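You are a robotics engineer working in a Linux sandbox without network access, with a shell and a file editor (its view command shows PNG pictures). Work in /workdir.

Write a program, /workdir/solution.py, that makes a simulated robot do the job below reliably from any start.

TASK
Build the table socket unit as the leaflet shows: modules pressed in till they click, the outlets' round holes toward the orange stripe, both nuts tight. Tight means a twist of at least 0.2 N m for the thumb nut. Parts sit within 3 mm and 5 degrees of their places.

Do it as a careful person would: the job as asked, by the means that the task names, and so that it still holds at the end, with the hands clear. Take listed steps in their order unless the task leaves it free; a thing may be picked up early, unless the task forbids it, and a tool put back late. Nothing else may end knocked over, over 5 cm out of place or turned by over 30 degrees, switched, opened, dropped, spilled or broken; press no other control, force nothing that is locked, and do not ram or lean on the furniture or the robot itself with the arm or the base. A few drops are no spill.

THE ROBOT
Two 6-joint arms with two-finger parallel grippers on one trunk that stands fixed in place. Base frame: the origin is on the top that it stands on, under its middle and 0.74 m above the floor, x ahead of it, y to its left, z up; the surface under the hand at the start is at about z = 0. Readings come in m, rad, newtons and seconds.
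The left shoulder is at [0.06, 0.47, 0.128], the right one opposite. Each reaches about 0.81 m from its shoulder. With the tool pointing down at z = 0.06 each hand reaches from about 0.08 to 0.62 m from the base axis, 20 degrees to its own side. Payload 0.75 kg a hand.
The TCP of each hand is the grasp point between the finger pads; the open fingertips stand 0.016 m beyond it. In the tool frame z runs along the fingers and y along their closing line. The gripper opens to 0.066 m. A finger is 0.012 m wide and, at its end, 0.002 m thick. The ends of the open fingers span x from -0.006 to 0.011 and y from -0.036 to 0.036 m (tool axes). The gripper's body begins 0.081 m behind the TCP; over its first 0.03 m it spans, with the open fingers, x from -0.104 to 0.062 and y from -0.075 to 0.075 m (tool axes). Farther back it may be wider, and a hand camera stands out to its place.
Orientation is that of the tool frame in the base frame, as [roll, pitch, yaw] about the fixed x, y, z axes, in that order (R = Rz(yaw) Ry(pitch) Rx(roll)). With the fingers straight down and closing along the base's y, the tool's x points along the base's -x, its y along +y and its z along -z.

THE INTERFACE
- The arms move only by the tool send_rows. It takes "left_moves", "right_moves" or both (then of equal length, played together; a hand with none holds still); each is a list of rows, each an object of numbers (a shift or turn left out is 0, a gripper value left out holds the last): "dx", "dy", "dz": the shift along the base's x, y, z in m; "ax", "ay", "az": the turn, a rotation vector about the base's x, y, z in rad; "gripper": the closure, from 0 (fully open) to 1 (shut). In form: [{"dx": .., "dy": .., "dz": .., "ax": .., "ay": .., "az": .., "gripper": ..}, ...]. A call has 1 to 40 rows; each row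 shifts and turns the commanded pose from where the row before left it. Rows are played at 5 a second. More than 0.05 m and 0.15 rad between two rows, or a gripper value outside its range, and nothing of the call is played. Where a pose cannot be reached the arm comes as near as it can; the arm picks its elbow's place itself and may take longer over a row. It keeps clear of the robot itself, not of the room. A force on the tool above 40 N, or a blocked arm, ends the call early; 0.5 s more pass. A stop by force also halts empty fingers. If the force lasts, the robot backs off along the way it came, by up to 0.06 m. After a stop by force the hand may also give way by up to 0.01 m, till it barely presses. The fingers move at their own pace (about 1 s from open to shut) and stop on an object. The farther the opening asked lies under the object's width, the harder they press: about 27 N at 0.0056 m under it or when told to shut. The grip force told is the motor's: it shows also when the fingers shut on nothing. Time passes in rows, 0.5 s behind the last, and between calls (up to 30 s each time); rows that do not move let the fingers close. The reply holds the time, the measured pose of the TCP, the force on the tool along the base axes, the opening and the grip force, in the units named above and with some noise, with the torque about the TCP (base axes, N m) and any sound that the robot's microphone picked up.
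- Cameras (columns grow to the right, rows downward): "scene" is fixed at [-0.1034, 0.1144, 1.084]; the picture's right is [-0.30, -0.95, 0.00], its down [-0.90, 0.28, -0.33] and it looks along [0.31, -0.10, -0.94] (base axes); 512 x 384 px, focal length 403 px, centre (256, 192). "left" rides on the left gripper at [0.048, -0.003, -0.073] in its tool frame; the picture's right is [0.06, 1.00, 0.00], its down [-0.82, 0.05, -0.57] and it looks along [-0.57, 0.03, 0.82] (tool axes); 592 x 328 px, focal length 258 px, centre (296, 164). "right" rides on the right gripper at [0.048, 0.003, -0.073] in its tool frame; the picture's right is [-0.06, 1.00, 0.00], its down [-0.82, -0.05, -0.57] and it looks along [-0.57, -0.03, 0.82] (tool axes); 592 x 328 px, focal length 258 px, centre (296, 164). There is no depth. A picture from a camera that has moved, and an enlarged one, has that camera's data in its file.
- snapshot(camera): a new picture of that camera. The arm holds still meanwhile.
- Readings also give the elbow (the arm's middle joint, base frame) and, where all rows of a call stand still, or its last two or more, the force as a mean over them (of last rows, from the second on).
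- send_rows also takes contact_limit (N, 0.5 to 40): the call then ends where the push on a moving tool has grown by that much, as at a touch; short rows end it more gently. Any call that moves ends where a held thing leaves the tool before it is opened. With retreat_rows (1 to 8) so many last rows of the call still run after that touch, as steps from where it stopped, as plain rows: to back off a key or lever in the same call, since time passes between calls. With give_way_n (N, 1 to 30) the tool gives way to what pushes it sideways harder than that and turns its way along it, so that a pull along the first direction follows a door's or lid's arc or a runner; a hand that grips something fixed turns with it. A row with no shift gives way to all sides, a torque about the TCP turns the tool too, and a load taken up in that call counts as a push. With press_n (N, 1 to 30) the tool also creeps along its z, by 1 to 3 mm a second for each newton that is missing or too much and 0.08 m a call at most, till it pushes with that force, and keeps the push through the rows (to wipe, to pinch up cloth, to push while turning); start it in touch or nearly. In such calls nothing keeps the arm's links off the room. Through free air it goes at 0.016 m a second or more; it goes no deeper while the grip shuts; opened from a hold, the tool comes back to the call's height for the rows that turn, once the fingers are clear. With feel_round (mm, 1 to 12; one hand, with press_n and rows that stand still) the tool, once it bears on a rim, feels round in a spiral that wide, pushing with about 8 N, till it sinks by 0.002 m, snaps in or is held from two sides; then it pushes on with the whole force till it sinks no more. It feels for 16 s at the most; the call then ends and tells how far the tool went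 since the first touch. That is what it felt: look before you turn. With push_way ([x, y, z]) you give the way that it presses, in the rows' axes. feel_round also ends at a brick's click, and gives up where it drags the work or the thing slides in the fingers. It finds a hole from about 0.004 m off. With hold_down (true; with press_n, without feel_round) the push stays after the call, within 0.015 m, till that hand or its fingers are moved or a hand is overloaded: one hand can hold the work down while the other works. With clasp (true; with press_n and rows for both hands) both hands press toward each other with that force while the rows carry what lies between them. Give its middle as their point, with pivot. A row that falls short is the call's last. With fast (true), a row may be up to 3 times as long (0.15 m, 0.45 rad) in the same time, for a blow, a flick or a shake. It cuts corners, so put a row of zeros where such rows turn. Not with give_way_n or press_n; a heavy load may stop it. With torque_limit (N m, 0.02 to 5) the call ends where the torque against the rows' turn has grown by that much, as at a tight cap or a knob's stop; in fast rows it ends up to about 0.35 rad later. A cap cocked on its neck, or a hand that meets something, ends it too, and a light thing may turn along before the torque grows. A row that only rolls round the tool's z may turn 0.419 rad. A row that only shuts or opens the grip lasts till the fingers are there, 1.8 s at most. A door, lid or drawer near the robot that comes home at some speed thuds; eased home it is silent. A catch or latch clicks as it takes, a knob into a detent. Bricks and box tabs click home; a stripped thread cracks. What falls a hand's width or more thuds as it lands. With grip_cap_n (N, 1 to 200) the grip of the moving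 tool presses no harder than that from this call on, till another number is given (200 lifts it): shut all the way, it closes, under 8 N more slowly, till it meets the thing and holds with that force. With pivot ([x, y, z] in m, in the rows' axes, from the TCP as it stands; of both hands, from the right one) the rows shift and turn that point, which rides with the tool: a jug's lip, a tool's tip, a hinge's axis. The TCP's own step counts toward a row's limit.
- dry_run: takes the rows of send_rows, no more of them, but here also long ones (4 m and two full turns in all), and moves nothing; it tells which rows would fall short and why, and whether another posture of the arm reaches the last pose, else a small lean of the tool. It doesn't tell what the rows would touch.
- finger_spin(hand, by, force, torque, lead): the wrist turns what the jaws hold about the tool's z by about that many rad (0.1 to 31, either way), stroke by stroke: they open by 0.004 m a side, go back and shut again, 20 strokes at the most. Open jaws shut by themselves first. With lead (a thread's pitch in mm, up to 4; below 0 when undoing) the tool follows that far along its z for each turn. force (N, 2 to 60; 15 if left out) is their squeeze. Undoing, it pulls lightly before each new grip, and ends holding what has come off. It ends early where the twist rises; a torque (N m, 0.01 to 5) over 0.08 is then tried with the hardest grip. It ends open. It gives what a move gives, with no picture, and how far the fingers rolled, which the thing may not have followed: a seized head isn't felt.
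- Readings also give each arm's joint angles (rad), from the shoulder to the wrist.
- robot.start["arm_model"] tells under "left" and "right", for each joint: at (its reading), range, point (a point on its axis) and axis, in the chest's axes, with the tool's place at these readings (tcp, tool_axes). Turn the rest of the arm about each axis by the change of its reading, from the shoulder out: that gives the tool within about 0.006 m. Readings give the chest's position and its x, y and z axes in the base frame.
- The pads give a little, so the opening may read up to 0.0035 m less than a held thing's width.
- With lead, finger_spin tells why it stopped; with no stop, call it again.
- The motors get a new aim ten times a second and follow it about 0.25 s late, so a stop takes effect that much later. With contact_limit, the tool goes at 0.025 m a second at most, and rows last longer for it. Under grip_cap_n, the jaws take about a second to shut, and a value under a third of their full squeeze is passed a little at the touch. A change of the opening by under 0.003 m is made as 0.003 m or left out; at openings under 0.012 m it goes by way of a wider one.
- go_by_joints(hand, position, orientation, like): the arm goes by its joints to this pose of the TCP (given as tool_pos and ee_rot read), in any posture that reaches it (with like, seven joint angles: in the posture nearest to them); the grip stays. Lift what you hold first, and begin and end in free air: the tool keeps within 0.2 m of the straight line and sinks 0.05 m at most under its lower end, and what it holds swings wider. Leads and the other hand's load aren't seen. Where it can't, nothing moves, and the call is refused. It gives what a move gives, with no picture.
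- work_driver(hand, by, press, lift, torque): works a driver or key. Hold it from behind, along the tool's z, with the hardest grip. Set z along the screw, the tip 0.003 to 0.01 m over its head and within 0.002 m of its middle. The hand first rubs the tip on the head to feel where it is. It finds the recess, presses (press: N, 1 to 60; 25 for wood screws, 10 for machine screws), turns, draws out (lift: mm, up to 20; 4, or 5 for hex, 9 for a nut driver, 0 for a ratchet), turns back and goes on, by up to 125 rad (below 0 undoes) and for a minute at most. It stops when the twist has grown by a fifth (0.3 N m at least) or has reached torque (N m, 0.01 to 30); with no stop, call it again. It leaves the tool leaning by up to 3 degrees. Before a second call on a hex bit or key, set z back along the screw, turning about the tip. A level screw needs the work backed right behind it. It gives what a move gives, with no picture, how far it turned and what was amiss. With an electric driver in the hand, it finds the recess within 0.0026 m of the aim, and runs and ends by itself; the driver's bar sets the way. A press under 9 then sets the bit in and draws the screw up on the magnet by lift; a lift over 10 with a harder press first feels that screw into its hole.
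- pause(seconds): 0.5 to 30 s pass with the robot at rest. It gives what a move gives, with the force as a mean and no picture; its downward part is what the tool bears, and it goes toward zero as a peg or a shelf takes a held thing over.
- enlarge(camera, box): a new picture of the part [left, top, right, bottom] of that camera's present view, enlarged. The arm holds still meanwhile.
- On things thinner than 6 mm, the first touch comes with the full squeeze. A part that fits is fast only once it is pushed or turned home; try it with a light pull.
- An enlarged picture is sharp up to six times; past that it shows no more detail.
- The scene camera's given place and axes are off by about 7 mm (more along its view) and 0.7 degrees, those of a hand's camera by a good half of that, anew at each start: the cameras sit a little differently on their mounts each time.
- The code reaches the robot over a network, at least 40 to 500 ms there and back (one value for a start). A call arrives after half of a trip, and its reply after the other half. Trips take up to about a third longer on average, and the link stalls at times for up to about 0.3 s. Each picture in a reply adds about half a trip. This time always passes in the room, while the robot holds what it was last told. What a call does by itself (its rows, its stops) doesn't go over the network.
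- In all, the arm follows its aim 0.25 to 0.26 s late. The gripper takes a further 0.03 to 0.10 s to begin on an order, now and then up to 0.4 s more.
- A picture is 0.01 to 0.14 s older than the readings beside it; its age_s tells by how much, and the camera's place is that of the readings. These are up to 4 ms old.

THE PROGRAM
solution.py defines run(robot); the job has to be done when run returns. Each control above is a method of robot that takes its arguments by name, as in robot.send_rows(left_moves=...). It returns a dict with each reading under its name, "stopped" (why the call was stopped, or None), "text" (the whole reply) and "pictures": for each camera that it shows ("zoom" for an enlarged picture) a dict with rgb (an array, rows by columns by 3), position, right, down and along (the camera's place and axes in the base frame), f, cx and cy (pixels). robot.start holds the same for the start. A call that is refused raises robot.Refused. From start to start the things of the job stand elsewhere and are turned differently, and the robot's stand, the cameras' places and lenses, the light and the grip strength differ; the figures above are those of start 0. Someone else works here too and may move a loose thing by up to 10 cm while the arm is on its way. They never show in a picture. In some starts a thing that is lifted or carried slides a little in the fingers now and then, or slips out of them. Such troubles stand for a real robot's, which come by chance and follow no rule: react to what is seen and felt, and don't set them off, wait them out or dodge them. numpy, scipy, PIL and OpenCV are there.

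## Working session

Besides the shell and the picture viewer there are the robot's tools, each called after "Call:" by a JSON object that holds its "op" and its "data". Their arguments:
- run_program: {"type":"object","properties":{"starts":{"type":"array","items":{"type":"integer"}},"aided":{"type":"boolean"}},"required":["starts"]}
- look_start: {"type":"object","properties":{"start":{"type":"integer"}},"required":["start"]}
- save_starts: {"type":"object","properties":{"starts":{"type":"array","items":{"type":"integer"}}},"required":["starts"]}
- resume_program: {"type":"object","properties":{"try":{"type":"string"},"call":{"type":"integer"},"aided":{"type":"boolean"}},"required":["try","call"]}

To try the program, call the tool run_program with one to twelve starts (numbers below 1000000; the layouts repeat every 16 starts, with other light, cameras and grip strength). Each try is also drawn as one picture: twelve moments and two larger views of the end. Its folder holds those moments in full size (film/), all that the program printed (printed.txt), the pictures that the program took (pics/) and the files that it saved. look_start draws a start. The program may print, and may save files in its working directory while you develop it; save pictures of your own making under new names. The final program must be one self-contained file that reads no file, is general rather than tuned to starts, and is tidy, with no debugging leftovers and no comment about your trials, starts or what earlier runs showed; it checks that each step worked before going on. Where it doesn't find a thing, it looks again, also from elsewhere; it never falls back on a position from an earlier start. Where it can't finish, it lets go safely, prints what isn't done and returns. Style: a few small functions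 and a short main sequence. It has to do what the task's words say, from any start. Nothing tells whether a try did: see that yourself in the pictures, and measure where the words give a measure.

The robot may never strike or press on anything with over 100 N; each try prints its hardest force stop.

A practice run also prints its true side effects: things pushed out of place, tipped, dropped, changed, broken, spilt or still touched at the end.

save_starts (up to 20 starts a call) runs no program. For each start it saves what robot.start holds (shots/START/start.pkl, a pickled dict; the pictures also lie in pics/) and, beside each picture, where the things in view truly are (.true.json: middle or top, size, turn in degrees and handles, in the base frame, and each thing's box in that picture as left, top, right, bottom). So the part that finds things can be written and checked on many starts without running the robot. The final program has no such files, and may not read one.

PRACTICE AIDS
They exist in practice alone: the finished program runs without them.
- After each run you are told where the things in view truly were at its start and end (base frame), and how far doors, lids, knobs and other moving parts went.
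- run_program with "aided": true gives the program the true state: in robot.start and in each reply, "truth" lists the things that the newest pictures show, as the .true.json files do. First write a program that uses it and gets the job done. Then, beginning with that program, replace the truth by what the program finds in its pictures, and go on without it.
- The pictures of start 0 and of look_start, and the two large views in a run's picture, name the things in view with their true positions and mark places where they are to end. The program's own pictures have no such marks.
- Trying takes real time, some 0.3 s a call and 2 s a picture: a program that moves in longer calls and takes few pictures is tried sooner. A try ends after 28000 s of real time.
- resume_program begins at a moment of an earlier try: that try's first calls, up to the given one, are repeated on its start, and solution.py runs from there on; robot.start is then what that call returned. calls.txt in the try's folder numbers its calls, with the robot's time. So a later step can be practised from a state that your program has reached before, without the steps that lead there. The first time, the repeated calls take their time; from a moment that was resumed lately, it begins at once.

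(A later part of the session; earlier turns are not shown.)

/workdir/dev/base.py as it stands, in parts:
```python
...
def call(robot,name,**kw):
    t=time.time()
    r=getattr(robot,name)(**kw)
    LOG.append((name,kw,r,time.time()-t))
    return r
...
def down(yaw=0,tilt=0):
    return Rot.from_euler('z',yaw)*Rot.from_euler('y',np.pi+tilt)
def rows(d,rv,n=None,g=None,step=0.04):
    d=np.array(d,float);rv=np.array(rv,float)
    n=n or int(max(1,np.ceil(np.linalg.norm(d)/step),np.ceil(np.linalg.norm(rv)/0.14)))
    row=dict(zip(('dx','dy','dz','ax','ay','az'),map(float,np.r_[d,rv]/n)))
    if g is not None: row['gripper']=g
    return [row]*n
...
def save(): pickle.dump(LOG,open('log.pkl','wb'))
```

```bash
cd /workdir; cat > dev/kin.py <<'E'
import numpy as np, pickle
from scipy.spatial.transform import Rotation as Rot
J6=[0,1,3,4,5,6]
class Kin:
    def __init__(s,start,h):
        m=start['arm_model'][h]
        s.at=np.array(m['at'])[J6]; s.pt=np.array(m['point'])[J6]+start['chest position']; s.ax=np.array(m['axis'])[J6]
        s.ax/=np.linalg.norm(s.ax,axis=1)[:,None]
        s.tcp=np.array(m['tcp'])+start['chest position']; s.R=Rot.from_matrix(np.array(m['tool_axes']).T)
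    def fk(s,q):
        R=Rot.identity(); t=np.zeros(3); A=[];P=[]
        for a,p,d in zip(s.ax,s.pt,q-s.at):
            A.append(R.apply(a));P.append(R.apply(p)+t)
            r=Rot.from_rotvec(a*d)
            t=t+R.apply(p-r.apply(p)); R=R*r
        p=R.apply(s.tcp)+t; A=np.array(A)
        return p,R*s.R,np.vstack([np.cross(A,p-np.array(P)).T,A.T])
    def ik(s,p,R,q):
        q=q.copy()
        for _ in range(30):
            p0,R0,J=s.fk(q); e=np.r_[p-p0,(R*R0.inv()).as_rotvec()]
            dq=np.linalg.solve(J,e); q+=dq*min(1,0.3/max(np.abs(dq).max(),1e-9))
            if np.abs(e).max()<1e-7: break
        return q
def pose(r,h): return np.array(r[h+'_tool_pos']),Rot.from_euler('xyz',r[h+'_ee_rot'])
E
cat > dev/a1.py <<'E'
import sys; sys.path.insert(0,'dev')
from kin import *
np.set_printoptions(linewidth=200,suppress=True,precision=1)
st=pickle.load(open('shots/1/start.pkl','rb')); L=pickle.load(open('runs/004_start1/log.pkl','rb'))
h='left';K=Kin(st,h)
pc,Rc=pose(st,h); 
for name,kw,r,dt in L:
    if name!='send_rows': continue
    for w in kw['left_moves']:
        pc=pc+[w.get(k,0) for k in('dx','dy','dz')]; Rc=Rot.from_rotvec([w.get(k,0) for k in('ax','ay','az')])*Rc
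    q=np.array(r[h+'_joint angles'])[J6]; p,R=pose(r,h)
    pf,Rf,J=K.fk(q); qm=K.ik(p,R,q); qc=K.ik(pc,Rc,q)
    tau=J.T@np.r_[r[h+'_ft_force'],r[h+'_wrist_torque']]
    print(f"{r['clock']:5.1f}",'fkerr',(pf-p)*1e3,'p-pc',(p-pc)*1e3,'qc-q',(qc-qm)*1e3,'tau',np.round(tau,2).tolist())
E
python3 dev/a1.py
```

```text
  1.2 fkerr [0.9 0.1 0.1] p-pc [-1.3 -6.9 -8.1] qc-q [ -8.6 -42.7  47.3   1.3 -19.   -0.6] tau [-0.4, -0.26, -1.44, -0.11, -1.64, -0.04]
  2.6 fkerr [0.1 0.1 0.1] p-pc [-1.9 -1.1 -5.1] qc-q [ -6.6 -15.1   7.4   5.   -8.8   1.1] tau [0.12, -0.25, -1.37, 0.01, -0.97, -0.02]
  3.7 fkerr [-0.4 -0.3 -0.2] p-pc [-1.6  1.8  8.7] qc-q [-5.8 23.2 -8.7 10.6 -2.2 -8.4] tau [0.0, -0.41, -0.56, 0.0, -0.19, 0.02]
  4.6 fkerr [-0.5  0.   0.1] p-pc [-2.6  1.6  5.9] qc-q [ -7.7  18.8 -11.   10.3  -0.  -10.3] tau [-0.16, -0.55, -0.11, -0.1, 0.22, -0.01]
  5.4 fkerr [-0.2  0.   0.1] p-pc [-2.5  2.   5.9] qc-q [ -7.2  20.  -13.   10.3   0.8 -11.8] tau [0.21, -0.17, 0.07, 0.08, 0.18, -0.02]
  6.2 fkerr [-0.5 -0.2 -0.8] p-pc [-3.2  2.2  5.8] qc-q [ -8.4  21.6 -16.   10.3   2.2 -12.9] tau [0.2, -0.43, 0.1, 0.09, 0.27, 0.02]
  6.9 fkerr [0.  0.  0.1] p-pc [-3.8  2.4  4.5] qc-q [ -8.7  21.  -19.4   8.8   4.5 -13. ] tau [-0.03, 0.27, 0.92, -0.03, 0.55, 0.01]
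  7.7 fkerr [0.4 0.  0.1] p-pc [-4.2  2.6  3.1] qc-q [ -9.9  18.7 -20.2  10.4   4.1 -12.5] tau [0.16, 0.21, 1.06, 0.04, 0.71, -0.01]
  8.5 fkerr [ 0.2 -0.1  0.2] p-pc [-3.7  3.3  3. ] qc-q [ -8.4  20.2 -23.2  10.4   5.5 -13. ] tau [0.15, -0.03, 0.78, 0.08, 0.61, 0.0]
  9.3 fkerr [ 0.2 -0.   0.1] p-pc [-2.7  3.2  3.1] qc-q [ -6.6  18.5 -20.   10.4   4.  -11.2] tau [0.24, -0.03, 0.71, 0.08, 0.52, 0.01]
 10.1 fkerr [ 0.2 -0.   0.1] p-pc [-1.7  3.2  3.1] qc-q [ -4.7  17.  -17.6  10.3   3.   -9.3] tau [-0.17, 0.12, 0.95, -0.08, 0.64, 0.02]
 10.9 fkerr [ 0.2 -0.3  0.4] p-pc [-1.   3.   3.1] qc-q [ -3.5  15.4 -14.8  10.3   1.9  -6.1] tau [0.04, -0.13, 0.14, -0.02, 0.21, -0.0]
 11.6 fkerr [ 0.2  0.2 -0.4] p-pc [-0.1  2.8  3.1] qc-q [ -2.   13.4 -11.6  10.3   0.6  -4.6] tau [0.39, -0.51, -0.18, 0.12, 0.15, -0.01]
 12.4 fkerr [ 0.4 -0.2 -0.1] p-pc [-0.1  2.6  3.1] qc-q [ -2.2  12.8 -10.5  10.3   0.2  -4.8] tau [-0.18, -0.23, -0.07, -0.08, 0.09, -0.01]
 13.2 fkerr [ 0.3 -0.2 -0.4] p-pc [-0.1  2.7  2.5] qc-q [ -1.5  11.4 -10.3   8.7  -0.4  -1.8] tau [0.17, -0.52, -1.0, 0.04, -0.54, -0.01]
 14.0 fkerr [ 0.2 -0.4 -0.1] p-pc [0.1 2.5 2.2] qc-q [-1.3 10.2 -9.4  8.8 -0.1 -3.6] tau [-0.06, -0.23, -0.65, -0.05, -0.37, -0.02]
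 14.8 fkerr [0.2 0.1 0. ] p-pc [-0.8  2.7  1.1] qc-q [ -2.4   9.5 -11.8   7.7   0.4  -4.6] tau [0.08, -0.44, -1.26, 0.02, -0.74, -0.03]
 15.6 fkerr [ 0.  -0.1  0.3] p-pc [-2.7  3.2  0.8] qc-q [ -5.9  12.3 -17.4   8.5   1.5 -10.3] tau [-0.18, 0.15, 0.2, -0.13, 0.01, -0.04]
 16.4 fkerr [-0.3  0.   0.1] p-pc [-4.   3.7  1. ] qc-q [ -7.6  17.3 -25.1   7.8   6.  -11.8] tau [-0.27, 0.13, 0.5, -0.11, 0.3, 0.01]
 17.1 fkerr [ 0.2 -0.3  0.7] p-pc [-0.3  3.5  1. ] qc-q [ -0.8  11.3 -15.2   7.6   2.   -2.9] tau [0.23, -0.11, -0.21, 0.09, -0.11, -0.01]
 17.9 fkerr [-0.3 -0.4  0.3] p-pc [-0.9  2.7  0.8] qc-q [ -2.9   8.1 -10.5   8.5  -1.3  -5.2] tau [-0.05, -0.3, -0.93, -0.02, -0.56, -0.0]
 18.7 fkerr [-0.3 -0.6  0.6] p-pc [-1.1  2.4 -0.9] qc-q [ -4.2   5.  -11.3  10.2   1.1  -7. ] tau [-0.01, 0.15, -0.66, -0.03, -0.55, 0.03]
 19.5 fkerr [-0.5 -0.4 -0.1] p-pc [-1.4  2.3 -2. ] qc-q [ -4.5   2.4 -10.7   9.1   0.5  -7. ] tau [-0.09, -0.24, -1.28, -0.07, -0.86, -0.0]
 20.3 fkerr [-0.4 -0.4 -0.2] p-pc [-1.7  1.9 -2.8] qc-q [-5.7 -0.5 -8.7 10.  -0.4 -8.4] tau [0.35, -0.35, -1.35, 0.11, -0.86, -0.03]
 21.1 fkerr [ 0.2  0.4 -0.3] p-pc [-2.   1.7 -4.2] qc-q [-6.1 -4.3 -7.2  9.3 -1.7 -8.8] tau [0.27, 0.08, -1.48, 0.12, -1.17, 0.01]
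 21.8 fkerr [0.3 0.1 0.1] p-pc [-1.7  2.4 -6.2] qc-q [ -4.7  -6.7 -10.    8.6  -0.1  -7.3] tau [-0.21, -0.44, -1.75, -0.07, -1.13, -0.01]
 22.6 fkerr [ 0.3  0.  -0. ] p-pc [-1.7  3.5 -6.1] qc-q [ -3.8  -3.1 -15.7   8.6   1.9  -6.3] tau [0.27, 0.25, -0.8, 0.07, -0.77, -0.02]
 23.4 fkerr [ 0.3  0.1 -0.2] p-pc [-1.7  4.4 -5.9] qc-q [ -2.7   1.4 -22.4   7.7   6.1  -5. ] tau [0.01, 0.64, 0.37, 0.02, -0.07, 0.03]
 24.2 fkerr [ 0.4 -0.1 -0.3] p-pc [-1.4  4.9 -4.9] qc-q [ -2.4   4.6 -24.3   9.2   6.5  -5. ] tau [-0.51, 0.66, 0.63, -0.2, 0.12, -0.02]
 25.0 fkerr [ 0.5  0.1 -0.2] p-pc [-1.2  4.9 -3.3] qc-q [ -2.1   8.8 -25.7   9.5   8.2  -4.7] tau [0.08, 0.69, 0.97, 0.03, 0.38, 0.0]
 25.8 fkerr [ 0.5 -0.2 -0.2] p-pc [-0.7  5.1 -1.2] qc-q [ -0.8  11.2 -22.4   9.1   3.5  -3.3] tau [-0.13, 0.42, 0.89, -0.09, 0.45, 0.01]
 26.5 fkerr [-0.  -0.3 -0.5] p-pc [-0.7  4.9  0.5] qc-q [ -1.1  15.  -23.    9.4   4.6  -3.6] tau [-0.03, 0.2, 0.75, 0.03, 0.47, 0.02]
 27.3 fkerr [ 0.4 -0.6 -0.1] p-pc [-0.9  5.7  0.7] qc-q [ -0.5  19.4 -29.6   8.6   8.7  -2.8] tau [-0.02, 0.56, 1.18, -0.01, 0.64, -0.01]
 28.1 fkerr [ 0.  -0.1 -0.4] p-pc [-0.2  5.4  2.5] qc-q [  0.3  21.4 -26.8   9.3   7.4  -2.1] tau [0.52, 0.25, 1.34, 0.2, 0.88, -0.01]
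 28.9 fkerr [ 0.1 -0.1  0.1] p-pc [-0.2  2.3  2.6] qc-q [-2.2 11.2 -9.6  9.3  0.5 -4.7] tau [-0.15, -0.25, -0.4, -0.08, -0.19, -0.01]
 29.7 fkerr [ 0.4 -0.4  0.2] p-pc [-1.4  1.7 -1.6] qc-q [-4.6  2.  -8.7  8.4  0.8 -7. ] tau [0.01, -0.19, -0.98, -0.02, -0.63, -0.0]
 30.5 fkerr [ 0.3 -0.4 -0.2] p-pc [-1.4  5.9 -1.2] qc-q [ -1.5  14.8 -28.4   9.1   5.8  -4. ] tau [-0.28, 0.59, 1.18, -0.11, 0.6, 0.01]
 31.2 fkerr [ 0.1 -0.  -0.2] p-pc [-0.9  4.9 -0.2] qc-q [ -1.8  13.5 -22.8  10.2   4.2  -4.5] tau [-0.51, 0.85, 1.37, -0.25, 0.61, -0.02]
 32.0 fkerr [ 0.1 -0.1 -0.4] p-pc [-0.9  5.  -1. ] qc-q [ -1.   12.7 -24.2   8.3   5.6  -3.2] tau [-0.1, 0.42, 0.49, -0.08, 0.16, -0.0]
 32.8 fkerr [ 0.1 -0.2 -0.2] p-pc [-1.   5.3 -1.3] qc-q [ -1.2  12.3 -24.6   9.1   4.5  -3.6] tau [0.04, 0.43, 0.73, 0.04, 0.31, 0.02]
 33.6 fkerr [ 0.2 -0.2 -0.2] p-pc [-1.2  5.3 -1.7] qc-q [ -1.6  12.3 -26.    9.1   5.8  -4. ] tau [0.03, 0.67, 1.14, -0.01, 0.54, -0.03]
 34.4 fkerr [ 0.3  0.2 -0.4] p-pc [-1.4  5.3 -2.5] qc-q [ -2.2  11.4 -27.1   9.5   7.   -4.6] tau [0.19, 0.98, 1.02, 0.07, 0.29, 0.01]
 35.2 fkerr [-0.5  0.  -0.5] p-pc [-1.5  5.1 -2.5] qc-q [ -2.5  10.9 -26.4   9.5   6.7  -4.9] tau [-0.15, 0.63, 0.96, -0.08, 0.4, 0.01]
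 36.0 fkerr [-0.4 -0.  -0.4] p-pc [-1.2  4.2 -0.5] qc-q [ -2.2  11.  -19.6   8.3   2.7  -4.4] tau [-0.07, 0.38, 1.16, -0.02, 0.7, 0.01]
 36.7 fkerr [-0.2  0.2 -0.6] p-pc [-1.4  4.   0.7] qc-q [ -2.7  11.4 -16.3   8.3  -1.   -4.9] tau [-0.4, 0.35, 0.7, -0.18, 0.41, -0.0]
 37.6 fkerr [-0.  -0.1 -0.3] p-pc [-1.3  3.7  1.7] qc-q [ -3.2  12.9 -15.4   9.4  -0.9  -5.7] tau [-0.13, -0.03, 0.03, -0.1, 0.08, -0.04]
 38.4 fkerr [ 0.1 -0.2 -0.4] p-pc [-1.   2.9  2.8] qc-q [ -3.4  13.8 -13.2   9.7   0.5  -5.9] tau [0.28, -0.45, -0.52, 0.11, -0.16, -0.01]
 39.2 fkerr [ 0.   0.1 -0.5] p-pc [-0.9  2.4  3.7] qc-q [-3.5 13.4 -9.4  9.3 -1.9 -5.9] tau [0.21, -0.59, -0.85, 0.1, -0.31, 0.03]
 40.0 fkerr [-0.   0.1 -0.4] p-pc [-0.9  2.5  3.4] qc-q [ -2.7  14.5 -12.3   7.6   1.3  -4.8] tau [-0.1, -0.65, -0.76, -0.07, -0.25, -0.01]
 40.8 fkerr [ 0.1 -0.2 -0.2] p-pc [-0.9  2.4  4.2] qc-q [ -3.6  15.3 -11.    9.5  -0.1  -6. ] tau [0.06, -0.42, -0.14, 0.04, 0.13, 0.02]
 41.5 fkerr [ 0.3 -0.  -0.2] p-pc [-1.   2.2  4.3] qc-q [ -3.6  16.2 -12.1   8.7   2.   -5.9] tau [0.16, -0.75, -1.05, 0.04, -0.42, -0.01]
 42.3 fkerr [ 0.1 -0.4 -0.1] p-pc [-1.2  3.3  1.2] qc-q [ -3.3  13.3 -17.8   9.2   4.3  -5.7] tau [0.18, 0.16, -0.03, 0.07, -0.19, -0.01]
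 43.1 fkerr [ 0.3 -0.  -0. ] p-pc [-2.1  4.8 -1.9] qc-q [ -3.7  11.8 -25.8   9.1   6.2  -6.1] tau [-0.6, 0.61, 0.65, -0.28, 0.16, -0.03]
 43.9 fkerr [ 0.1  0.  -0. ] p-pc [-1.5  3.8  2.1] qc-q [ -3.5  13.8 -15.5   9.4  -1.6  -6. ] tau [-0.32, -0.33, -0.46, -0.14, -0.15, -0.02]
 45.1 fkerr [-0.1  0.4 -0.6] p-pc [-1.8  2.9  1.5] qc-q [ -3.3  13.5 -17.2   5.6   4.1  -4.9] tau [0.46, -0.03, -0.73, 0.14, -0.51, -0.0]
 46.2 fkerr [-0.1  0.2 -0.7] p-pc [-2.1  3.8  1.6] qc-q [ -3.   13.8 -17.2   5.2  -0.5  -4.6] tau [0.43, 0.52, 0.74, 0.17, 0.27, -0.03]
 47.5 fkerr [ 0.1  0.5 -0.7] p-pc [-1.7  3.3  1.6] qc-q [ -3.1  13.5 -16.7   6.3   1.9  -2.9] tau [-0.01, -0.15, -0.52, 0.02, -0.29, 0.02]
 49.3 fkerr [-0.4  0.3 -0.6] p-pc [-1.8  3.7  1.5] qc-q [ -2.3  13.6 -17.3   4.8   0.6  -2.9] tau [-0.38, 0.17, 0.1, -0.11, 0.05, -0.01]
 51.3 fkerr [ 0.3 -0.4  0.4] p-pc [-1.   4.1  3.1] qc-q [ -5.7  10.8  -7.4  17.4 -11.7  -6.2] tau [-0.12, 0.24, 1.42, -0.03, 1.02, 0.01]
 54.8 fkerr [-0.  -0.2 -0.5] p-pc [-2.7  3.4  4. ] qc-q [  3.1  16.4 -13.8 -13.4  -4.4  -2.9] tau [0.69, 0.31, 1.4, 0.3, 0.99, 0.04]
 56.9 fkerr [ 0.5  0.4 -0.6] p-pc [-5.6  3.4 -0.3] qc-q [ -3.6 -61.4 130.1  -1.8 -70.1  14.9] tau [0.13, 0.33, 0.79, 0.06, 1.03, 0.01]
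 59.4 fkerr [0.7 0.1 0. ] p-pc [-2.2  2.1  4.4] qc-q [ 5.6 14.7  0.5 -6.9 -6.5 16.8] tau [0.12, -0.54, -1.24, 0.05, -0.53, 0.01]
 61.1 fkerr [ 0.  -0.1 -0.3] p-pc [-4.6  5.3  9.8] qc-q [  5.4  44.9 -22.2  -5.7  -4.   22.8] tau [0.0, -0.42, -0.55, -0.02, -0.07, -0.06]
 62.6 fkerr [-0.2  0.1 -0.5] p-pc [-7.3  5.3  3.5] qc-q [ 14.3  29.8 -21.9 -11.1 -12.2  33.4] tau [0.19, -0.27, -1.33, 0.09, -0.67, -0.04]
```

```bash
cd /workdir; cat dev/base.py > solution.py; cat >> solution.py <<'E'
CMD={}
def mv(robot,h,d,rv=(0,0,0),tag='',wait=0,n=None,pic=False):
    r=call(robot,'send_rows',**{h+'_moves':rows(d,rv,n)+[{}]*wait})
    CMD[h]=(CMD[h][0]+d,Rot.from_rotvec(rv)*CMD[h][1])
    rep(robot,h,tag+str(np.round(np.array(d)*1e3,1)),r,pic)
def rep(robot,h,tag,r,pic):
    p,R=pose(r,h)
    print(f"{r['clock']:5.1f}",tag,np.round((p-CMD[h][0])*1e3,1),np.round((R*CMD[h][1].inv()).as_rotvec()*1e3,0),r[h+'_ft_force'],r['stopped'])
    if pic: call(robot,'snapshot',camera=h)
def to(robot,h,p,R,**kw):
    mv(robot,h,np.array(p)-CMD[h][0],(R*CMD[h][1].inv()).as_rotvec(),**kw)
def run(robot):
    for h in ('left','right'): CMD[h]=pose(robot.start,h)
    h='left'
    to(robot,h,[0.25,0.06,0.12],down(),pic=True)
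    for i in range(4): mv(robot,h,np.zeros(3),wait=3,tag='wait',pic=i==3)
    for ax in range(3):
        for s in (1,-1):
            d=np.zeros(3);d[ax]=0.025*s
            mv(robot,h,d,n=3); mv(robot,h,-d,n=3,pic=True); mv(robot,h,np.zeros(3),wait=4,tag='wait',pic=True)
    for ax in range(3):
        for s in (1,-1):
            d=np.zeros(3);d[ax]=0.15*s
            mv(robot,h,np.zeros(3),d,n=3); mv(robot,h,np.zeros(3),-d,n=3,tag=f'rot{ax},{s}',pic=True)
    for k in range(3):
        mv(robot,h,np.array([0.02,0.01,0.02])*(-1)**k);mv(robot,h,-np.array([0.02,0.01,0.02])*(-1)**k)
        R=[];prev=np.zeros(3)
        for i,a in enumerate(np.linspace(1,0,13)):
            cur=a*0.008*(-1)**i*np.array([1,0.3,1.]) if k==0 else a*0.008*np.array([np.cos(i*np.pi),0.6*np.cos(i*np.pi/2),np.sin(i*np.pi/2)])
            R+=rows(cur-prev,[0,0,0],n=1); prev=cur
        r=call(robot,'send_rows',left_moves=R); rep(robot,h,'dither',r,True)
    to(robot,h,[0.25,0.3,0.25],down())
    h='right'
    to(robot,h,[0.25,-0.02,0.12],down(),pic=True)
    for i in range(2): mv(robot,h,np.zeros(3),wait=3,tag='wait',pic=i==1)
    for ax in range(3):
        for s in (1,-1):
            d=np.zeros(3);d[ax]=0.025*s
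            mv(robot,h,d,n=3); mv(robot,h,-d,n=3,pic=True)
    for y in (0.5,1,1.5,-0.5,-1,-1.5):
        to(robot,h,[0.25,0.0,0.12],down(y),pic=True,tag=f'yaw{y}')
    save()
E
```

```text
(no output)
```

Call:
{"op": "run_program", "data": {"starts": [1]}}

```text
start 1: the program ran to its end; ended at 95 s after 103 calls; force stops 0; side effects: none; picture: runs/005_start1/film.png
truly, at the start (base frame, m): socket housing middle [0.262, 0.022, 0.038], turned -90.0 degrees; face plate middle [0.423, 0.022, 0.03], turned -90.0 degrees; fuse module middle [0.22, -0.251, 0.027], turned -9.0 degrees; outlet module middle [0.252, 0.215, 0.027], turned 115.0 degrees; outlet module middle [0.325, -0.188, 0.027], turned -98.0 degrees; outlet module middle [0.432, 0.32, 0.027], turned 67.0 degrees; charger module middle [0.449, -0.305, 0.027], turned 69.0 degrees; video module middle [0.278, 0.401, 0.025], turned -75.0 degrees; network module middle [0.325, 0.232, 0.027], turned -104.0 degrees; audio module middle [0.332, -0.298, 0.027], turned 113.0 degrees; thumb nut middle [0.345, 0.367, 0.018], turned 105.0 degrees; thumb nut middle [0.468, -0.201, 0.018], turned 53.0 degrees; socket kit board middle [0.34, 0.022, 0.009], turned -90.0 degrees; socket unit leaflet middle [0.616, 0.045, 0.133], turned -89.0 degrees
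truly, at the end (base frame, m): socket housing middle [0.262, 0.022, 0.038], turned -90.0 degrees; face plate middle [0.423, 0.022, 0.03], turned -90.0 degrees; fuse module middle [0.22, -0.251, 0.027], turned -9.0 degrees; outlet module middle [0.252, 0.215, 0.027], turned 115.0 degrees; outlet module middle [0.325, -0.188, 0.027], turned -98.0 degrees; outlet module middle [0.432, 0.32, 0.027], turned 67.0 degrees; charger module middle [0.449, -0.305, 0.027], turned 69.0 degrees; video module middle [0.278, 0.401, 0.025], turned -75.0 degrees; network module middle [0.325, 0.232, 0.027], turned -104.0 degrees; audio module middle [0.332, -0.298, 0.027], turned 113.0 degrees; thumb nut middle [0.345, 0.367, 0.018], turned 105.0 degrees; thumb nut middle [0.468, -0.201, 0.018], turned 53.0 degrees; socket kit board middle [0.34, 0.022, 0.009], turned -90.0 degrees; socket unit leaflet middle [0.616, 0.045, 0.133], turned -89.0 degrees
 3.9  4.1] [-6. -4.  8.] [-0.5, 2.4, -0.3] None
 47.1 rot2,-1[0. 0. 0.] [-1.6  3.8  4.1] [-6. -5. -0.] [-1.5, 2.3, -0.7] None
 48.0 [20. 10. 20.] [-1.3  3.6 -2.3] [7. 0. 6.] [0.3, 2.1, -0.5] None
 48.8 [-20. -10. -20.] [-2.1  2.2  7.7] [-8. -7. -6.] [0.9, -1.1, 1.6] None
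 52.0 dither [-0.5  2.6  4.4] [-7. -7. -1.] [0.4, -0.5, 0.7] None
 52.9 [-20. -10. -20.] [-1.   4.8  7.9] [-13.  -9.  -4.] [0.6, 0.0, 0.9] None
 53.7 [20. 10. 20.] [-1.6  6.5 -4.1] [11.  0.  5.] [-1.0, 0.4, -2.3] None
 56.9 dither [-1.5  3.1  1.1] [ 2. -4.  1.] [0.6, 1.1, -0.8] None
 57.8 [20. 10. 20.] [-1.7  3.5 -7.3] [16.  4.  6.] [0.6, 0.0, -1.1] None
 58.6 [-20. -10. -20.] [-3.1 -0.5  5.1] [-8. -7. -6.] [-0.1, -1.5, 2.5] None
 61.8 dither [-2.4  1.3  1.2] [ 4. -4.  0.] [0.7, -1.7, 0.6] None
 63.9 [  0. 240. 130.] [ 1.2 -0.7  6.2] [-7. -7.  2.] [0.9, -1.5, 0.7] None
 66.0 [ -73.8  245.2 -173.1] [-3.8 -5.8 -4.2] [-14.  -0.   5.] [-1.1, -4.3, -1.4] None
 67.5 wait[0. 0. 0.] [-3.2 -4.6 -3.9] [-12.  -2.   5.] [-1.4, -2.9, -0.3] None
 68.9 wait[0. 0. 0.] [-3.1 -4.4 -3.9] [-12.  -2.   5.] [0.2, -3.1, -0.4] None
 70.2 [25.  0.  0.] [-3.5 -3.9 -3.6] [-8. -4.  1.] [-1.3, -3.8, 0.0] None
 71.4 [-25.  -0.  -0.] [ -0.7  -2.3 -12.4] [-27.   4.   2.] [0.6, 4.6, -0.4] None
 72.7 [-25.   0.   0.] [  0.1  -2.4 -10. ] [-25.   2.  -1.] [0.5, 5.5, -0.5] None
 73.9 [25. -0. -0.] [-2.6 -2.8 -1.3] [-8. -5.  1.] [-1.4, -3.8, -0.4] None
 75.2 [ 0. 25.  0.] [ 0.  -4.5 -2.8] [-8. -5.  1.] [-1.4, -3.8, -0.6] None
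 76.4 [ -0. -25.  -0.] [ -1.9   0.3 -11. ] [-27.   2.   2.] [1.0, 4.7, 0.4] None
 77.7 [  0. -25.   0.] [-2.2 -1.2 -9.9] [-23.   2.   1.] [2.7, 4.6, -1.0] None
 78.9 [-0. 25. -0.] [-1.2 -4.9 -3.2] [-8. -5.  2.] [-2.0, -3.7, -1.4] None
 80.2 [ 0.  0. 25.] [-0.7 -2.9 -6.4] [-13.  -3.   2.] [-1.3, -3.0, -1.5] None
 81.4 [ -0.  -0. -25.] [ 0.3 -1.3  1.2] [ 0. -9.  2.] [0.0, 0.7, 1.1] None
 82.7 [  0.   0. -25.] [-0.1 -2.   3.9] [ 0. -9. -1.] [0.2, -0.3, 1.7] None
 83.8 [-0. -0. 25.] [ -1.6  -4.9 -10.7] [-27.   2.  -1.] [0.1, 0.4, -1.3] None
 85.3 yaw0.5[ 0. 20.  0.] [ 0.  -5.2 -2.3] [-5. -3. -8.] [-0.9, -2.3, 0.3] None
 86.8 yaw1[0. 0. 0.] [-0.7 -3.1 -2.7] [ 0.  4. -3.] [-0.7, -0.5, 0.2] None
 88.6 yaw1.5[0. 0. 0.] [-2.2 -3.1 -2. ] [-3. 15. -2.] [-2.1, -3.5, -0.5] None
 92.2 yaw-0.5[0. 0. 0.] [ 0.  -3.6 -2.3] [-13.  -6.  -1.] [-1.8, -3.6, -1.2] None
 93.8 yaw-1[0. 0. 0.] [-0.7 -4.2 -2.4] [-28.  -8.  -2.] [-1.2, -4.6, -1.4] None
 95.2 yaw-1.5[0. 0. 0.] [-1.  -3.  -3.6] [-32.  -4.   0.] [-1.5, -5.0, -0.9] None
```

```bash
cd /workdir; d=$(ls -d runs/* | tail -1); cat $d/printed.txt | cut -c1-400 | head -75
```

```text
  1.5 [-100.7   19.8 -110.7] [-1.2 -2.4 -3.9] [14.  5. -2.] [3.0, -4.2, -0.8] None
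  3.0 wait[0. 0. 0.] [-1.4 -1.4 -4.6] [12.  4. -2.] [1.6, -3.9, 0.3] None
  4.4 wait[0. 0. 0.] [-1.5 -1.2 -4.4] [12.  4. -2.] [2.5, -4.9, -0.1] None
  5.8 wait[0. 0. 0.] [-1.5 -1.1 -4.3] [12.  4. -2.] [1.9, -4.2, 0.4] None
  7.1 wait[0. 0. 0.] [-1.5 -1.  -4.2] [12.  4. -2.] [2.2, -3.4, 0.4] None
  8.4 [25.  0.  0.] [-3.1  1.9  5.3] [-4. -4.  5.] [-1.8, 3.8, -0.4] None
  9.6 [-25.  -0.  -0.] [ 0.1  1.  -3.8] [13.  4.  1.] [2.1, -4.0, -1.1] None
 11.3 wait[0. 0. 0.] [ 0.   1.1 -3.6] [13.  4.  1.] [2.1, -4.0, -0.8] None
 12.6 [-25.   0.   0.] [-1.5  1.1 -3. ] [13.  2.  1.] [1.2, -4.2, -0.8] None
 13.8 [25. -0. -0.] [-3.5  3.8  4. ] [-4. -5.  6.] [-2.2, 3.5, -2.0] None
 15.5 wait[0. 0. 0.] [-3.3  3.5  4.1] [-4. -5.  6.] [-0.8, 4.2, -0.8] None
 16.8 [ 0. 25.  0.] [-2.5  0.3 -3.1] [11.  2.  6.] [2.4, -4.5, -0.1] None
 18.0 [ -0. -25.  -0.] [-2.8  5.2  4. ] [-4. -5. -1.] [-2.0, 3.5, -0.8] None
 19.7 wait[0. 0. 0.] [-2.6  4.8  4.2] [-4. -5. -1.] [-1.3, 4.3, -1.2] None
 21.0 [  0. -25.   0.] [-2.2  4.8  3.8] [-2. -3. -1.] [-1.1, 4.0, -0.8] None
 22.1 [-0. 25. -0.] [-1.2  0.2 -3.2] [15.  3.  4.] [1.9, -4.5, 0.3] None
 23.9 wait[0. 0. 0.] [-1.3  0.7 -3.1] [13.  2.  4.] [1.6, -4.2, -0.3] None
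 25.1 [ 0.  0. 25.] [-2.5  3.9 -7.6] [23.  7.  4.] [-0.6, 0.3, -2.3] None
 26.3 [ -0.  -0. -25.] [-1.6  1.3  4.3] [-4. -5.  2.] [2.0, -1.6, 1.6] None
 28.0 wait[0. 0. 0.] [-1.6  1.5  3.5] [-2. -5.  2.] [0.6, -1.8, 0.5] None
 29.3 [  0.   0. -25.] [-1.1  1.7  9.1] [-12.  -8.   2.] [0.9, -1.2, 2.1] None
 30.5 [-0. -0. 25.] [-2.3  4.7 -6.4] [14.  3.  4.] [-0.2, 0.1, -1.9] None
 32.2 wait[0. 0. 0.] [-2.2  4.5 -5.6] [13.  2.  4.] [-0.7, 1.2, -1.7] None
 33.5 [0. 0. 0.] [-2.3  4.   3.7] [-6. -5. -4.] [-1.3, 4.7, -0.6] None
 34.7 rot0,1[0. 0. 0.] [-2.   0.9 -3.5] [16. -4.  4.] [1.1, -4.0, 0.3] None
 36.0 [0. 0. 0.] [-1.8  1.3 -3.5] [19. -1.  2.] [2.1, -3.8, 0.0] None
 37.2 rot0,-1[0. 0. 0.] [-2.8  3.4  3.4] [-4. -7.  2.] [-1.6, 2.8, -1.2] None
 38.5 [0. 0. 0.] [-3.1  3.7  3.9] [  2. -14.   0.] [-1.7, 3.9, -1.9] None
 39.7 rot1,1[0. 0. 0.] [-2.1  0.8 -4.2] [9. 0. 2.] [1.9, -5.2, -0.3] None
 41.0 [0. 0. 0.] [-2.2  1.1 -3.5] [10. -0. -0.] [0.9, -4.4, -0.5] None
 42.2 rot1,-1[0. 0. 0.] [-2.4  3.9  3.6] [ -2. -12.   6.] [-1.8, 3.2, -1.4] None
 43.5 [0. 0. 0.] [-2.5  3.4  4.1] [-2. -8. -1.] [-1.0, 2.0, 0.1] None
 44.7 rot2,1[0. 0. 0.] [-2.6  3.4  4.1] [ -4. -11.   6.] [-0.5, 1.2, 0.7] None
 46.0 [0. 0. 0.] [-1.6  3.9  4.1] [-6. -4.  8.] [-0.5, 2.4, -0.3] None
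 47.1 rot2,-1[0. 0. 0.] [-1.6  3.8  4.1] [-6. -5. -0.] [-1.5, 2.3, -0.7] None
 48.0 [20. 10. 20.] [-1.3  3.6 -2.3] [7. 0. 6.] [0.3, 2.1, -0.5] None
 48.8 [-20. -10. -20.] [-2.1  2.2  7.7] [-8. -7. -6.] [0.9, -1.1, 1.6] None
 52.0 dither [-0.5  2.6  4.4] [-7. -7. -1.] [0.4, -0.5, 0.7] None
 52.9 [-20. -10. -20.] [-1.   4.8  7.9] [-13.  -9.  -4.] [0.6, 0.0, 0.9] None
 53.7 [20. 10. 20.] [-1.6  6.5 -4.1] [11.  0.  5.] [-1.0, 0.4, -2.3] None
 56.9 dither [-1.5  3.1  1.1] [ 2. -4.  1.] [0.6, 1.1, -0.8] None
 57.8 [20. 10. 20.] [-1.7  3.5 -7.3] [16.  4.  6.] [0.6, 0.0, -1.1] None
 58.6 [-20. -10. -20.] [-3.1 -0.5  5.1] [-8. -7. -6.] [-0.1, -1.5, 2.5] None
 61.8 dither [-2.4  1.3  1.2] [ 4. -4.  0.] [0.7, -1.7, 0.6] None
 63.9 [  0. 240. 130.] [ 1.2 -0.7  6.2] [-7. -7.  2.] [0.9, -1.5, 0.7] None
 66.0 [ -73.8  245.2 -173.1] [-3.8 -5.8 -4.2] [-14.  -0.   5.] [-1.1, -4.3, -1.4] None
 67.5 wait[0. 0. 0.] [-3.2 -4.6 -3.9] [-12.  -2.   5.] [-1.4, -2.9, -0.3] None
 68.9 wait[0. 0. 0.] [-3.1 -4.4 -3.9] [-12.  -2.   5.] [0.2, -3.1, -0.4] None
 70.2 [25.  0.  0.] [-3.5 -3.9 -3.6] [-8. -4.  1.] [-1.3, -3.8, 0.0] None
 71.4 [-25.  -0.  -0.] [ -0.7  -2.3 -12.4] [-27.   4.   2.] [0.6, 4.6, -0.4] None
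 72.7 [-25.   0.   0.] [  0.1  -2.4 -10. ] [-25.   2.  -1.] [0.5, 5.5, -0.5] None
 73.9 [25. -0. -0.] [-2.6 -2.8 -1.3] [-8. -5.  1.] [-1.4, -3.8, -0.4] None
 75.2 [ 0. 25.  0.] [ 0.  -4.5 -2.8] [-8. -5.  1.] [-1.4, -3.8, -0.6] None
 76.4 [ -0. -25.  -0.] [ -1.9   0.3 -11. ] [-27.   2.   2.] [1.0, 4.7, 0.4] None
 77.7 [  0. -25.   0.] [-2.2 -1.2 -9.9] [-23.   2.   1.] [2.7, 4.6, -1.0] None
 78.9 [-0. 25. -0.] [-1.2 -4.9 -3.2] [-8. -5.  2.] [-2.0, -3.7, -1.4] None
 80.2 [ 0.  0. 25.] [-0.7 -2.9 -6.4] [-13.  -3.   2.] [-1.3, -3.0, -1.5] None
 81.4 [ -0.  -0. -25.] [ 0.3 -1.3  1.2] [ 0. -9.  2.] [0.0, 0.7, 1.1] None
 82.7 [  0.   0. -25.] [-0.1 -2.   3.9] [ 0. -9. -1.] [0.2, -0.3, 1.7] None
 83.8 [-0. -0. 25.] [ -1.6  -4.9 -10.7] [-27.   2.  -1.] [0.1, 0.4, -1.3] None
 85.3 yaw0.5[ 0. 20.  0.] [ 0.  -5.2 -2.3] [-5. -3. -8.] [-0.9, -2.3, 0.3] None
 86.8 yaw1[0. 0. 0.] [-0.7 -3.1 -2.7] [ 0.  4. -3.] [-0.7, -0.5, 0.2] None
 88.6 yaw1.5[0. 0. 0.] [-2.2 -3.1 -2. ] [-3. 15. -2.] [-2.1, -3.5, -0.5] None
 92.2 yaw-0.5[0. 0. 0.] [ 0.  -3.6 -2.3] [-13.  -6.  -1.] [-1.8, -3.6, -1.2] None
 93.8 yaw-1[0. 0. 0.] [-0.7 -4.2 -2.4] [-28.  -8.  -2.] [-1.2, -4.6, -1.4] None
 95.2 yaw-1.5[0. 0. 0.] [-1.  -3.  -3.6] [-32.  -4.   0.] [-1.5, -5.0, -0.9] None
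```

```bash
cd /workdir; cat > dev/a1.py <<'E'
import sys; sys.path.insert(0,'dev')
from kin import *
np.set_printoptions(linewidth=200,suppress=True,precision=0)
st=pickle.load(open('shots/1/start.pkl','rb')); L=pickle.load(open('runs/005_start1/log.pkl','rb'))
K={h:Kin(st,h) for h in ('left','right')}; C={h:pose(st,h) for h in K}; prev={h:K[h].at for h in K}
for name,kw,r,dt in L:
    if name!='send_rows': continue
    h=list(kw)[0][:-6]; pc,Rc=C[h]
    for w in kw[h+'_moves']:
        pc=pc+[w.get(k,0) for k in('dx','dy','dz')]; Rc=Rot.from_rotvec([w.get(k,0) for k in('ax','ay','az')])*Rc
    C[h]=pc,Rc
    q=np.array(r[h+'_joint angles'])[J6]; p,R=pose(r,h)
    pf,Rf,J=K[h].fk(q); qm=K[h].ik(p,R,q); qc=K[h].ik(pc,Rc,q)
    if np.abs(qm-prev[h]).max()>0.004: print(f"{r['clock']:5.1f}",h[0],'dq',(qm-prev[h])*1e3,'qc-q',(qc-qm)*1e3)
    prev[h]=qm
E
python3 dev/a1.py | awk '{$1=$1};1'
```

```text
1.5 l dq [ 166. -396. 1072. -1. -679. 169.] qc-q [ -5. -18. 15. 1. -11. -4.]
3.0 l dq [-0. -4. 9. -0. -7. -0.] qc-q [ -5. -14. 6. 1. -4. -3.]
8.4 l dq [-49. 7. -44. -1. 19. -42.] qc-q [ -5. 18. -10. 2. -3. -10.]
9.6 l dq [ 44. -11. 48. 0. -19. 40.] qc-q [ 0. -9. 1. 2. -5. -1.]
12.6 l dq [ 55. -36. 53. -1. -18. 55.] qc-q [-3. -6. -2. 3. -5. -5.]
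13.8 l dq [-50. 4. -31. -0. 9. -45.] qc-q [ -5. 23. -22. 3. 4. -11.]
16.8 l dq [-23. -47. 96. 0. -33. -23.] qc-q [ -6. -5. -3. 3. -2. -13.]
18.0 l dq [ 20. 42. -89. -0. 30. 14.] qc-q [ -2. 26. -27. 3. 6. -2.]
21.0 l dq [ 21. 81. -124. 1. 46. 21.] qc-q [ -1. 23. -24. 2. 4. -1.]
22.1 l dq [-20. -45. 96. -1. -33. -15.] qc-q [ -4. -10. 4. 3. -9. -8.]
23.9 l dq [-0. -3. 5. -0. -4. -0.] qc-q [-3. -7. -0. 3. -5. -8.]
25.1 l dq [ -1. -19. -41. 0. 71. -1.] qc-q [ -3. -5. -19. 3. -0. -7.]
26.3 l dq [ 1. -1. 46. -0. -74. -1.] qc-q [-3. 13. -6. 3. -2. -6.]
29.3 l dq [ -2. 10. 51. 1. -72. -2.] qc-q [-2. 24. -7. 3. -4. -4.]
30.5 l dq [ -0. -1. -31. -0. 60. 2.] qc-q [ -2. 3. -27. 3. 10. -6.]
33.5 l dq [ 27. 75. -143. -58. 186. 26.] qc-q [ -2. 25. -27. 2. 10. 0.]
34.7 l dq [ -21. -66. 121. 51. -173. -19.] qc-q [ -8. -6. -3. 10. -4. -14.]
36.0 l dq [ -30. -84. 134. 72. -179. -56.] qc-q [ -7. -7. 0. 12. -9. -13.]
37.2 l dq [ 27. 58. -117. -66. 170. 50.] qc-q [ -5. 21. -21. 5. 6. -7.]
38.5 l dq [-55. 45. -65. 126. 92. -79.] qc-q [ -8. 23. -21. 13. 5. -10.]
39.7 l dq [ 56. -21. 54. -124. -91. 79.] qc-q [-5. -3. -9. 4. 5. -8.]
41.0 l dq [ 62. -37. 62. -147. -74. 102.] qc-q [-5. -3. -7. 4. -0. -7.]
42.2 l dq [-61. 11. -49. 140. 73. -96.] qc-q [ -6. 22. -22. 11. 6. -14.]
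43.5 l dq [ -1. 1. -4. 4. 3. 141.] qc-q [ -5. 21. -18. 7. 3. -5.]
44.7 l dq [ 1. -2. 2. -2. -3. -141.] qc-q [ -6. 22. -20. 9. 6. -14.]
46.0 l dq [ -6. 0. -0. 8. 1. -155.] qc-q [ -0. 22. -20. 1. 5. -9.]
47.1 l dq [ 1. 0. -1. -1. 0. 142.] qc-q [ -1. 22. -19. 2. 5. -1.]
48.0 l dq [-50. -0. -46. -1. 59. -44.] qc-q [ -0. 8. -19. 3. 6. -6.]
48.8 l dq [ 53. -0. 34. -0. -50. 42.] qc-q [-4. 22. -8. 3. -5. 1.]
52.0 l dq [-3. 4. 5. -0. -8. 2.] qc-q [ -0. 18. -13. 4. 4. -0.]
52.9 l dq [ 49. 7. 47. -0. -59. 46.] qc-q [ 0. 33. -24. 4. 6. 3.]
53.7 l dq [-50. -1. -27. -1. 52. -42.] qc-q [ 1. 12. -33. 5. 11. -5.]
56.9 l dq [ 3. -0. -17. 0. 8. -1.] qc-q [ -2. 13. -16. 4. 3. -4.]
57.8 l dq [-50. 0. -40. 1. 56. -46.] qc-q [ -1. -2. -22. 4. 8. -8.]
58.6 l dq [ 56. -1. 28. 0. -52. 45.] qc-q [-8. 13. -3. 3. -0. -3.]
61.8 l dq [-2. 6. 4. -2. 1. 4.] qc-q [-6. 7. -7. 5. -2. -8.]
63.9 l dq [-414. -689. 373. 5. 306. -414.] qc-q [ 1. 0. 20. -0. -11. -0.]
66.0 r dq [ 515. 524. -138. -4. -387. 511.] qc-q [ -5. 13. -36. 5. 10. -1.]
67.5 r dq [ 0. 3. -6. -1. 0. 0.] qc-q [ -5. 11. -31. 6. 10. -2.]
70.2 r dq [-45. 35. -60. -1. 19. -41.] qc-q [ -6. 13. -35. 7. 16. -6.]
71.4 r dq [ 43. -7. 42. 0. -14. 42.] qc-q [ -2. -18. -12. 7. 4. -2.]
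72.7 r dq [ 47. -36. 51. 0. -18. 49.] qc-q [ -1. -16. -8. 7. 0. -3.]
73.9 r dq [-43. 9. -44. -1. 17. -44.] qc-q [ -6. 9. -19. 8. 5. -6.]
75.2 r dq [ 13. 88. -142. 0. 54. 12.] qc-q [ 0. 12. -30. 8. 13. 0.]
76.4 r dq [-11. -55. 121. -1. -46. -12.] qc-q [ -7. -24. 2. 8. -4. -7.]
77.7 r dq [-22. -91. 145. 1. -58. -21.] qc-q [ -6. -16. -9. 7. 3. -7.]
78.9 r dq [ 16. 54. -110. -0. 40. 15.] qc-q [ -1. 13. -32. 8. 14. -1.]
80.2 r dq [ 1. 0. -74. -0. 79. 0.] qc-q [ -2. 1. -23. 8. 12. -1.]
81.4 r dq [ -0. 5. 51. -1. -70. 0.] qc-q [-2. 8. -8. 8. 5. -1.]
82.7 r dq [ 0. 13. 55. -0. -67. 3.] qc-q [-2. 13. -8. 8. -1. -4.]
83.8 r dq [ 1. 2. -38. -0. 65. 0.] qc-q [ -3. -7. -26. 9. 7. -5.]
85.3 r dq [ 11. 50. -112. 4. 41. -482.] qc-q [ 2. 15. -34. 4. 15. -7.]
86.8 r dq [ -0. 5. -7. 8. 0. -506.] qc-q [ 3. 10. -27. -4. 15. -0.]
88.6 r dq [ -1. 3. -8. 8. 11. -503.] qc-q [ 3. 7. -19. -13. 4. 2.]
92.2 r dq [ 5. 2. -3. -23. 1. 2006.] qc-q [ -2. 4. -15. 11. 1. -4.]
93.8 r dq [ 4. 7. -12. -7. 18. 505.] qc-q [ -5. -3. -3. 18. -17. -9.]
95.2 r dq [ 1. 9. -10. 2. 7. 498.] qc-q [ -6. -12. 7. 15. -24. -7.]
```

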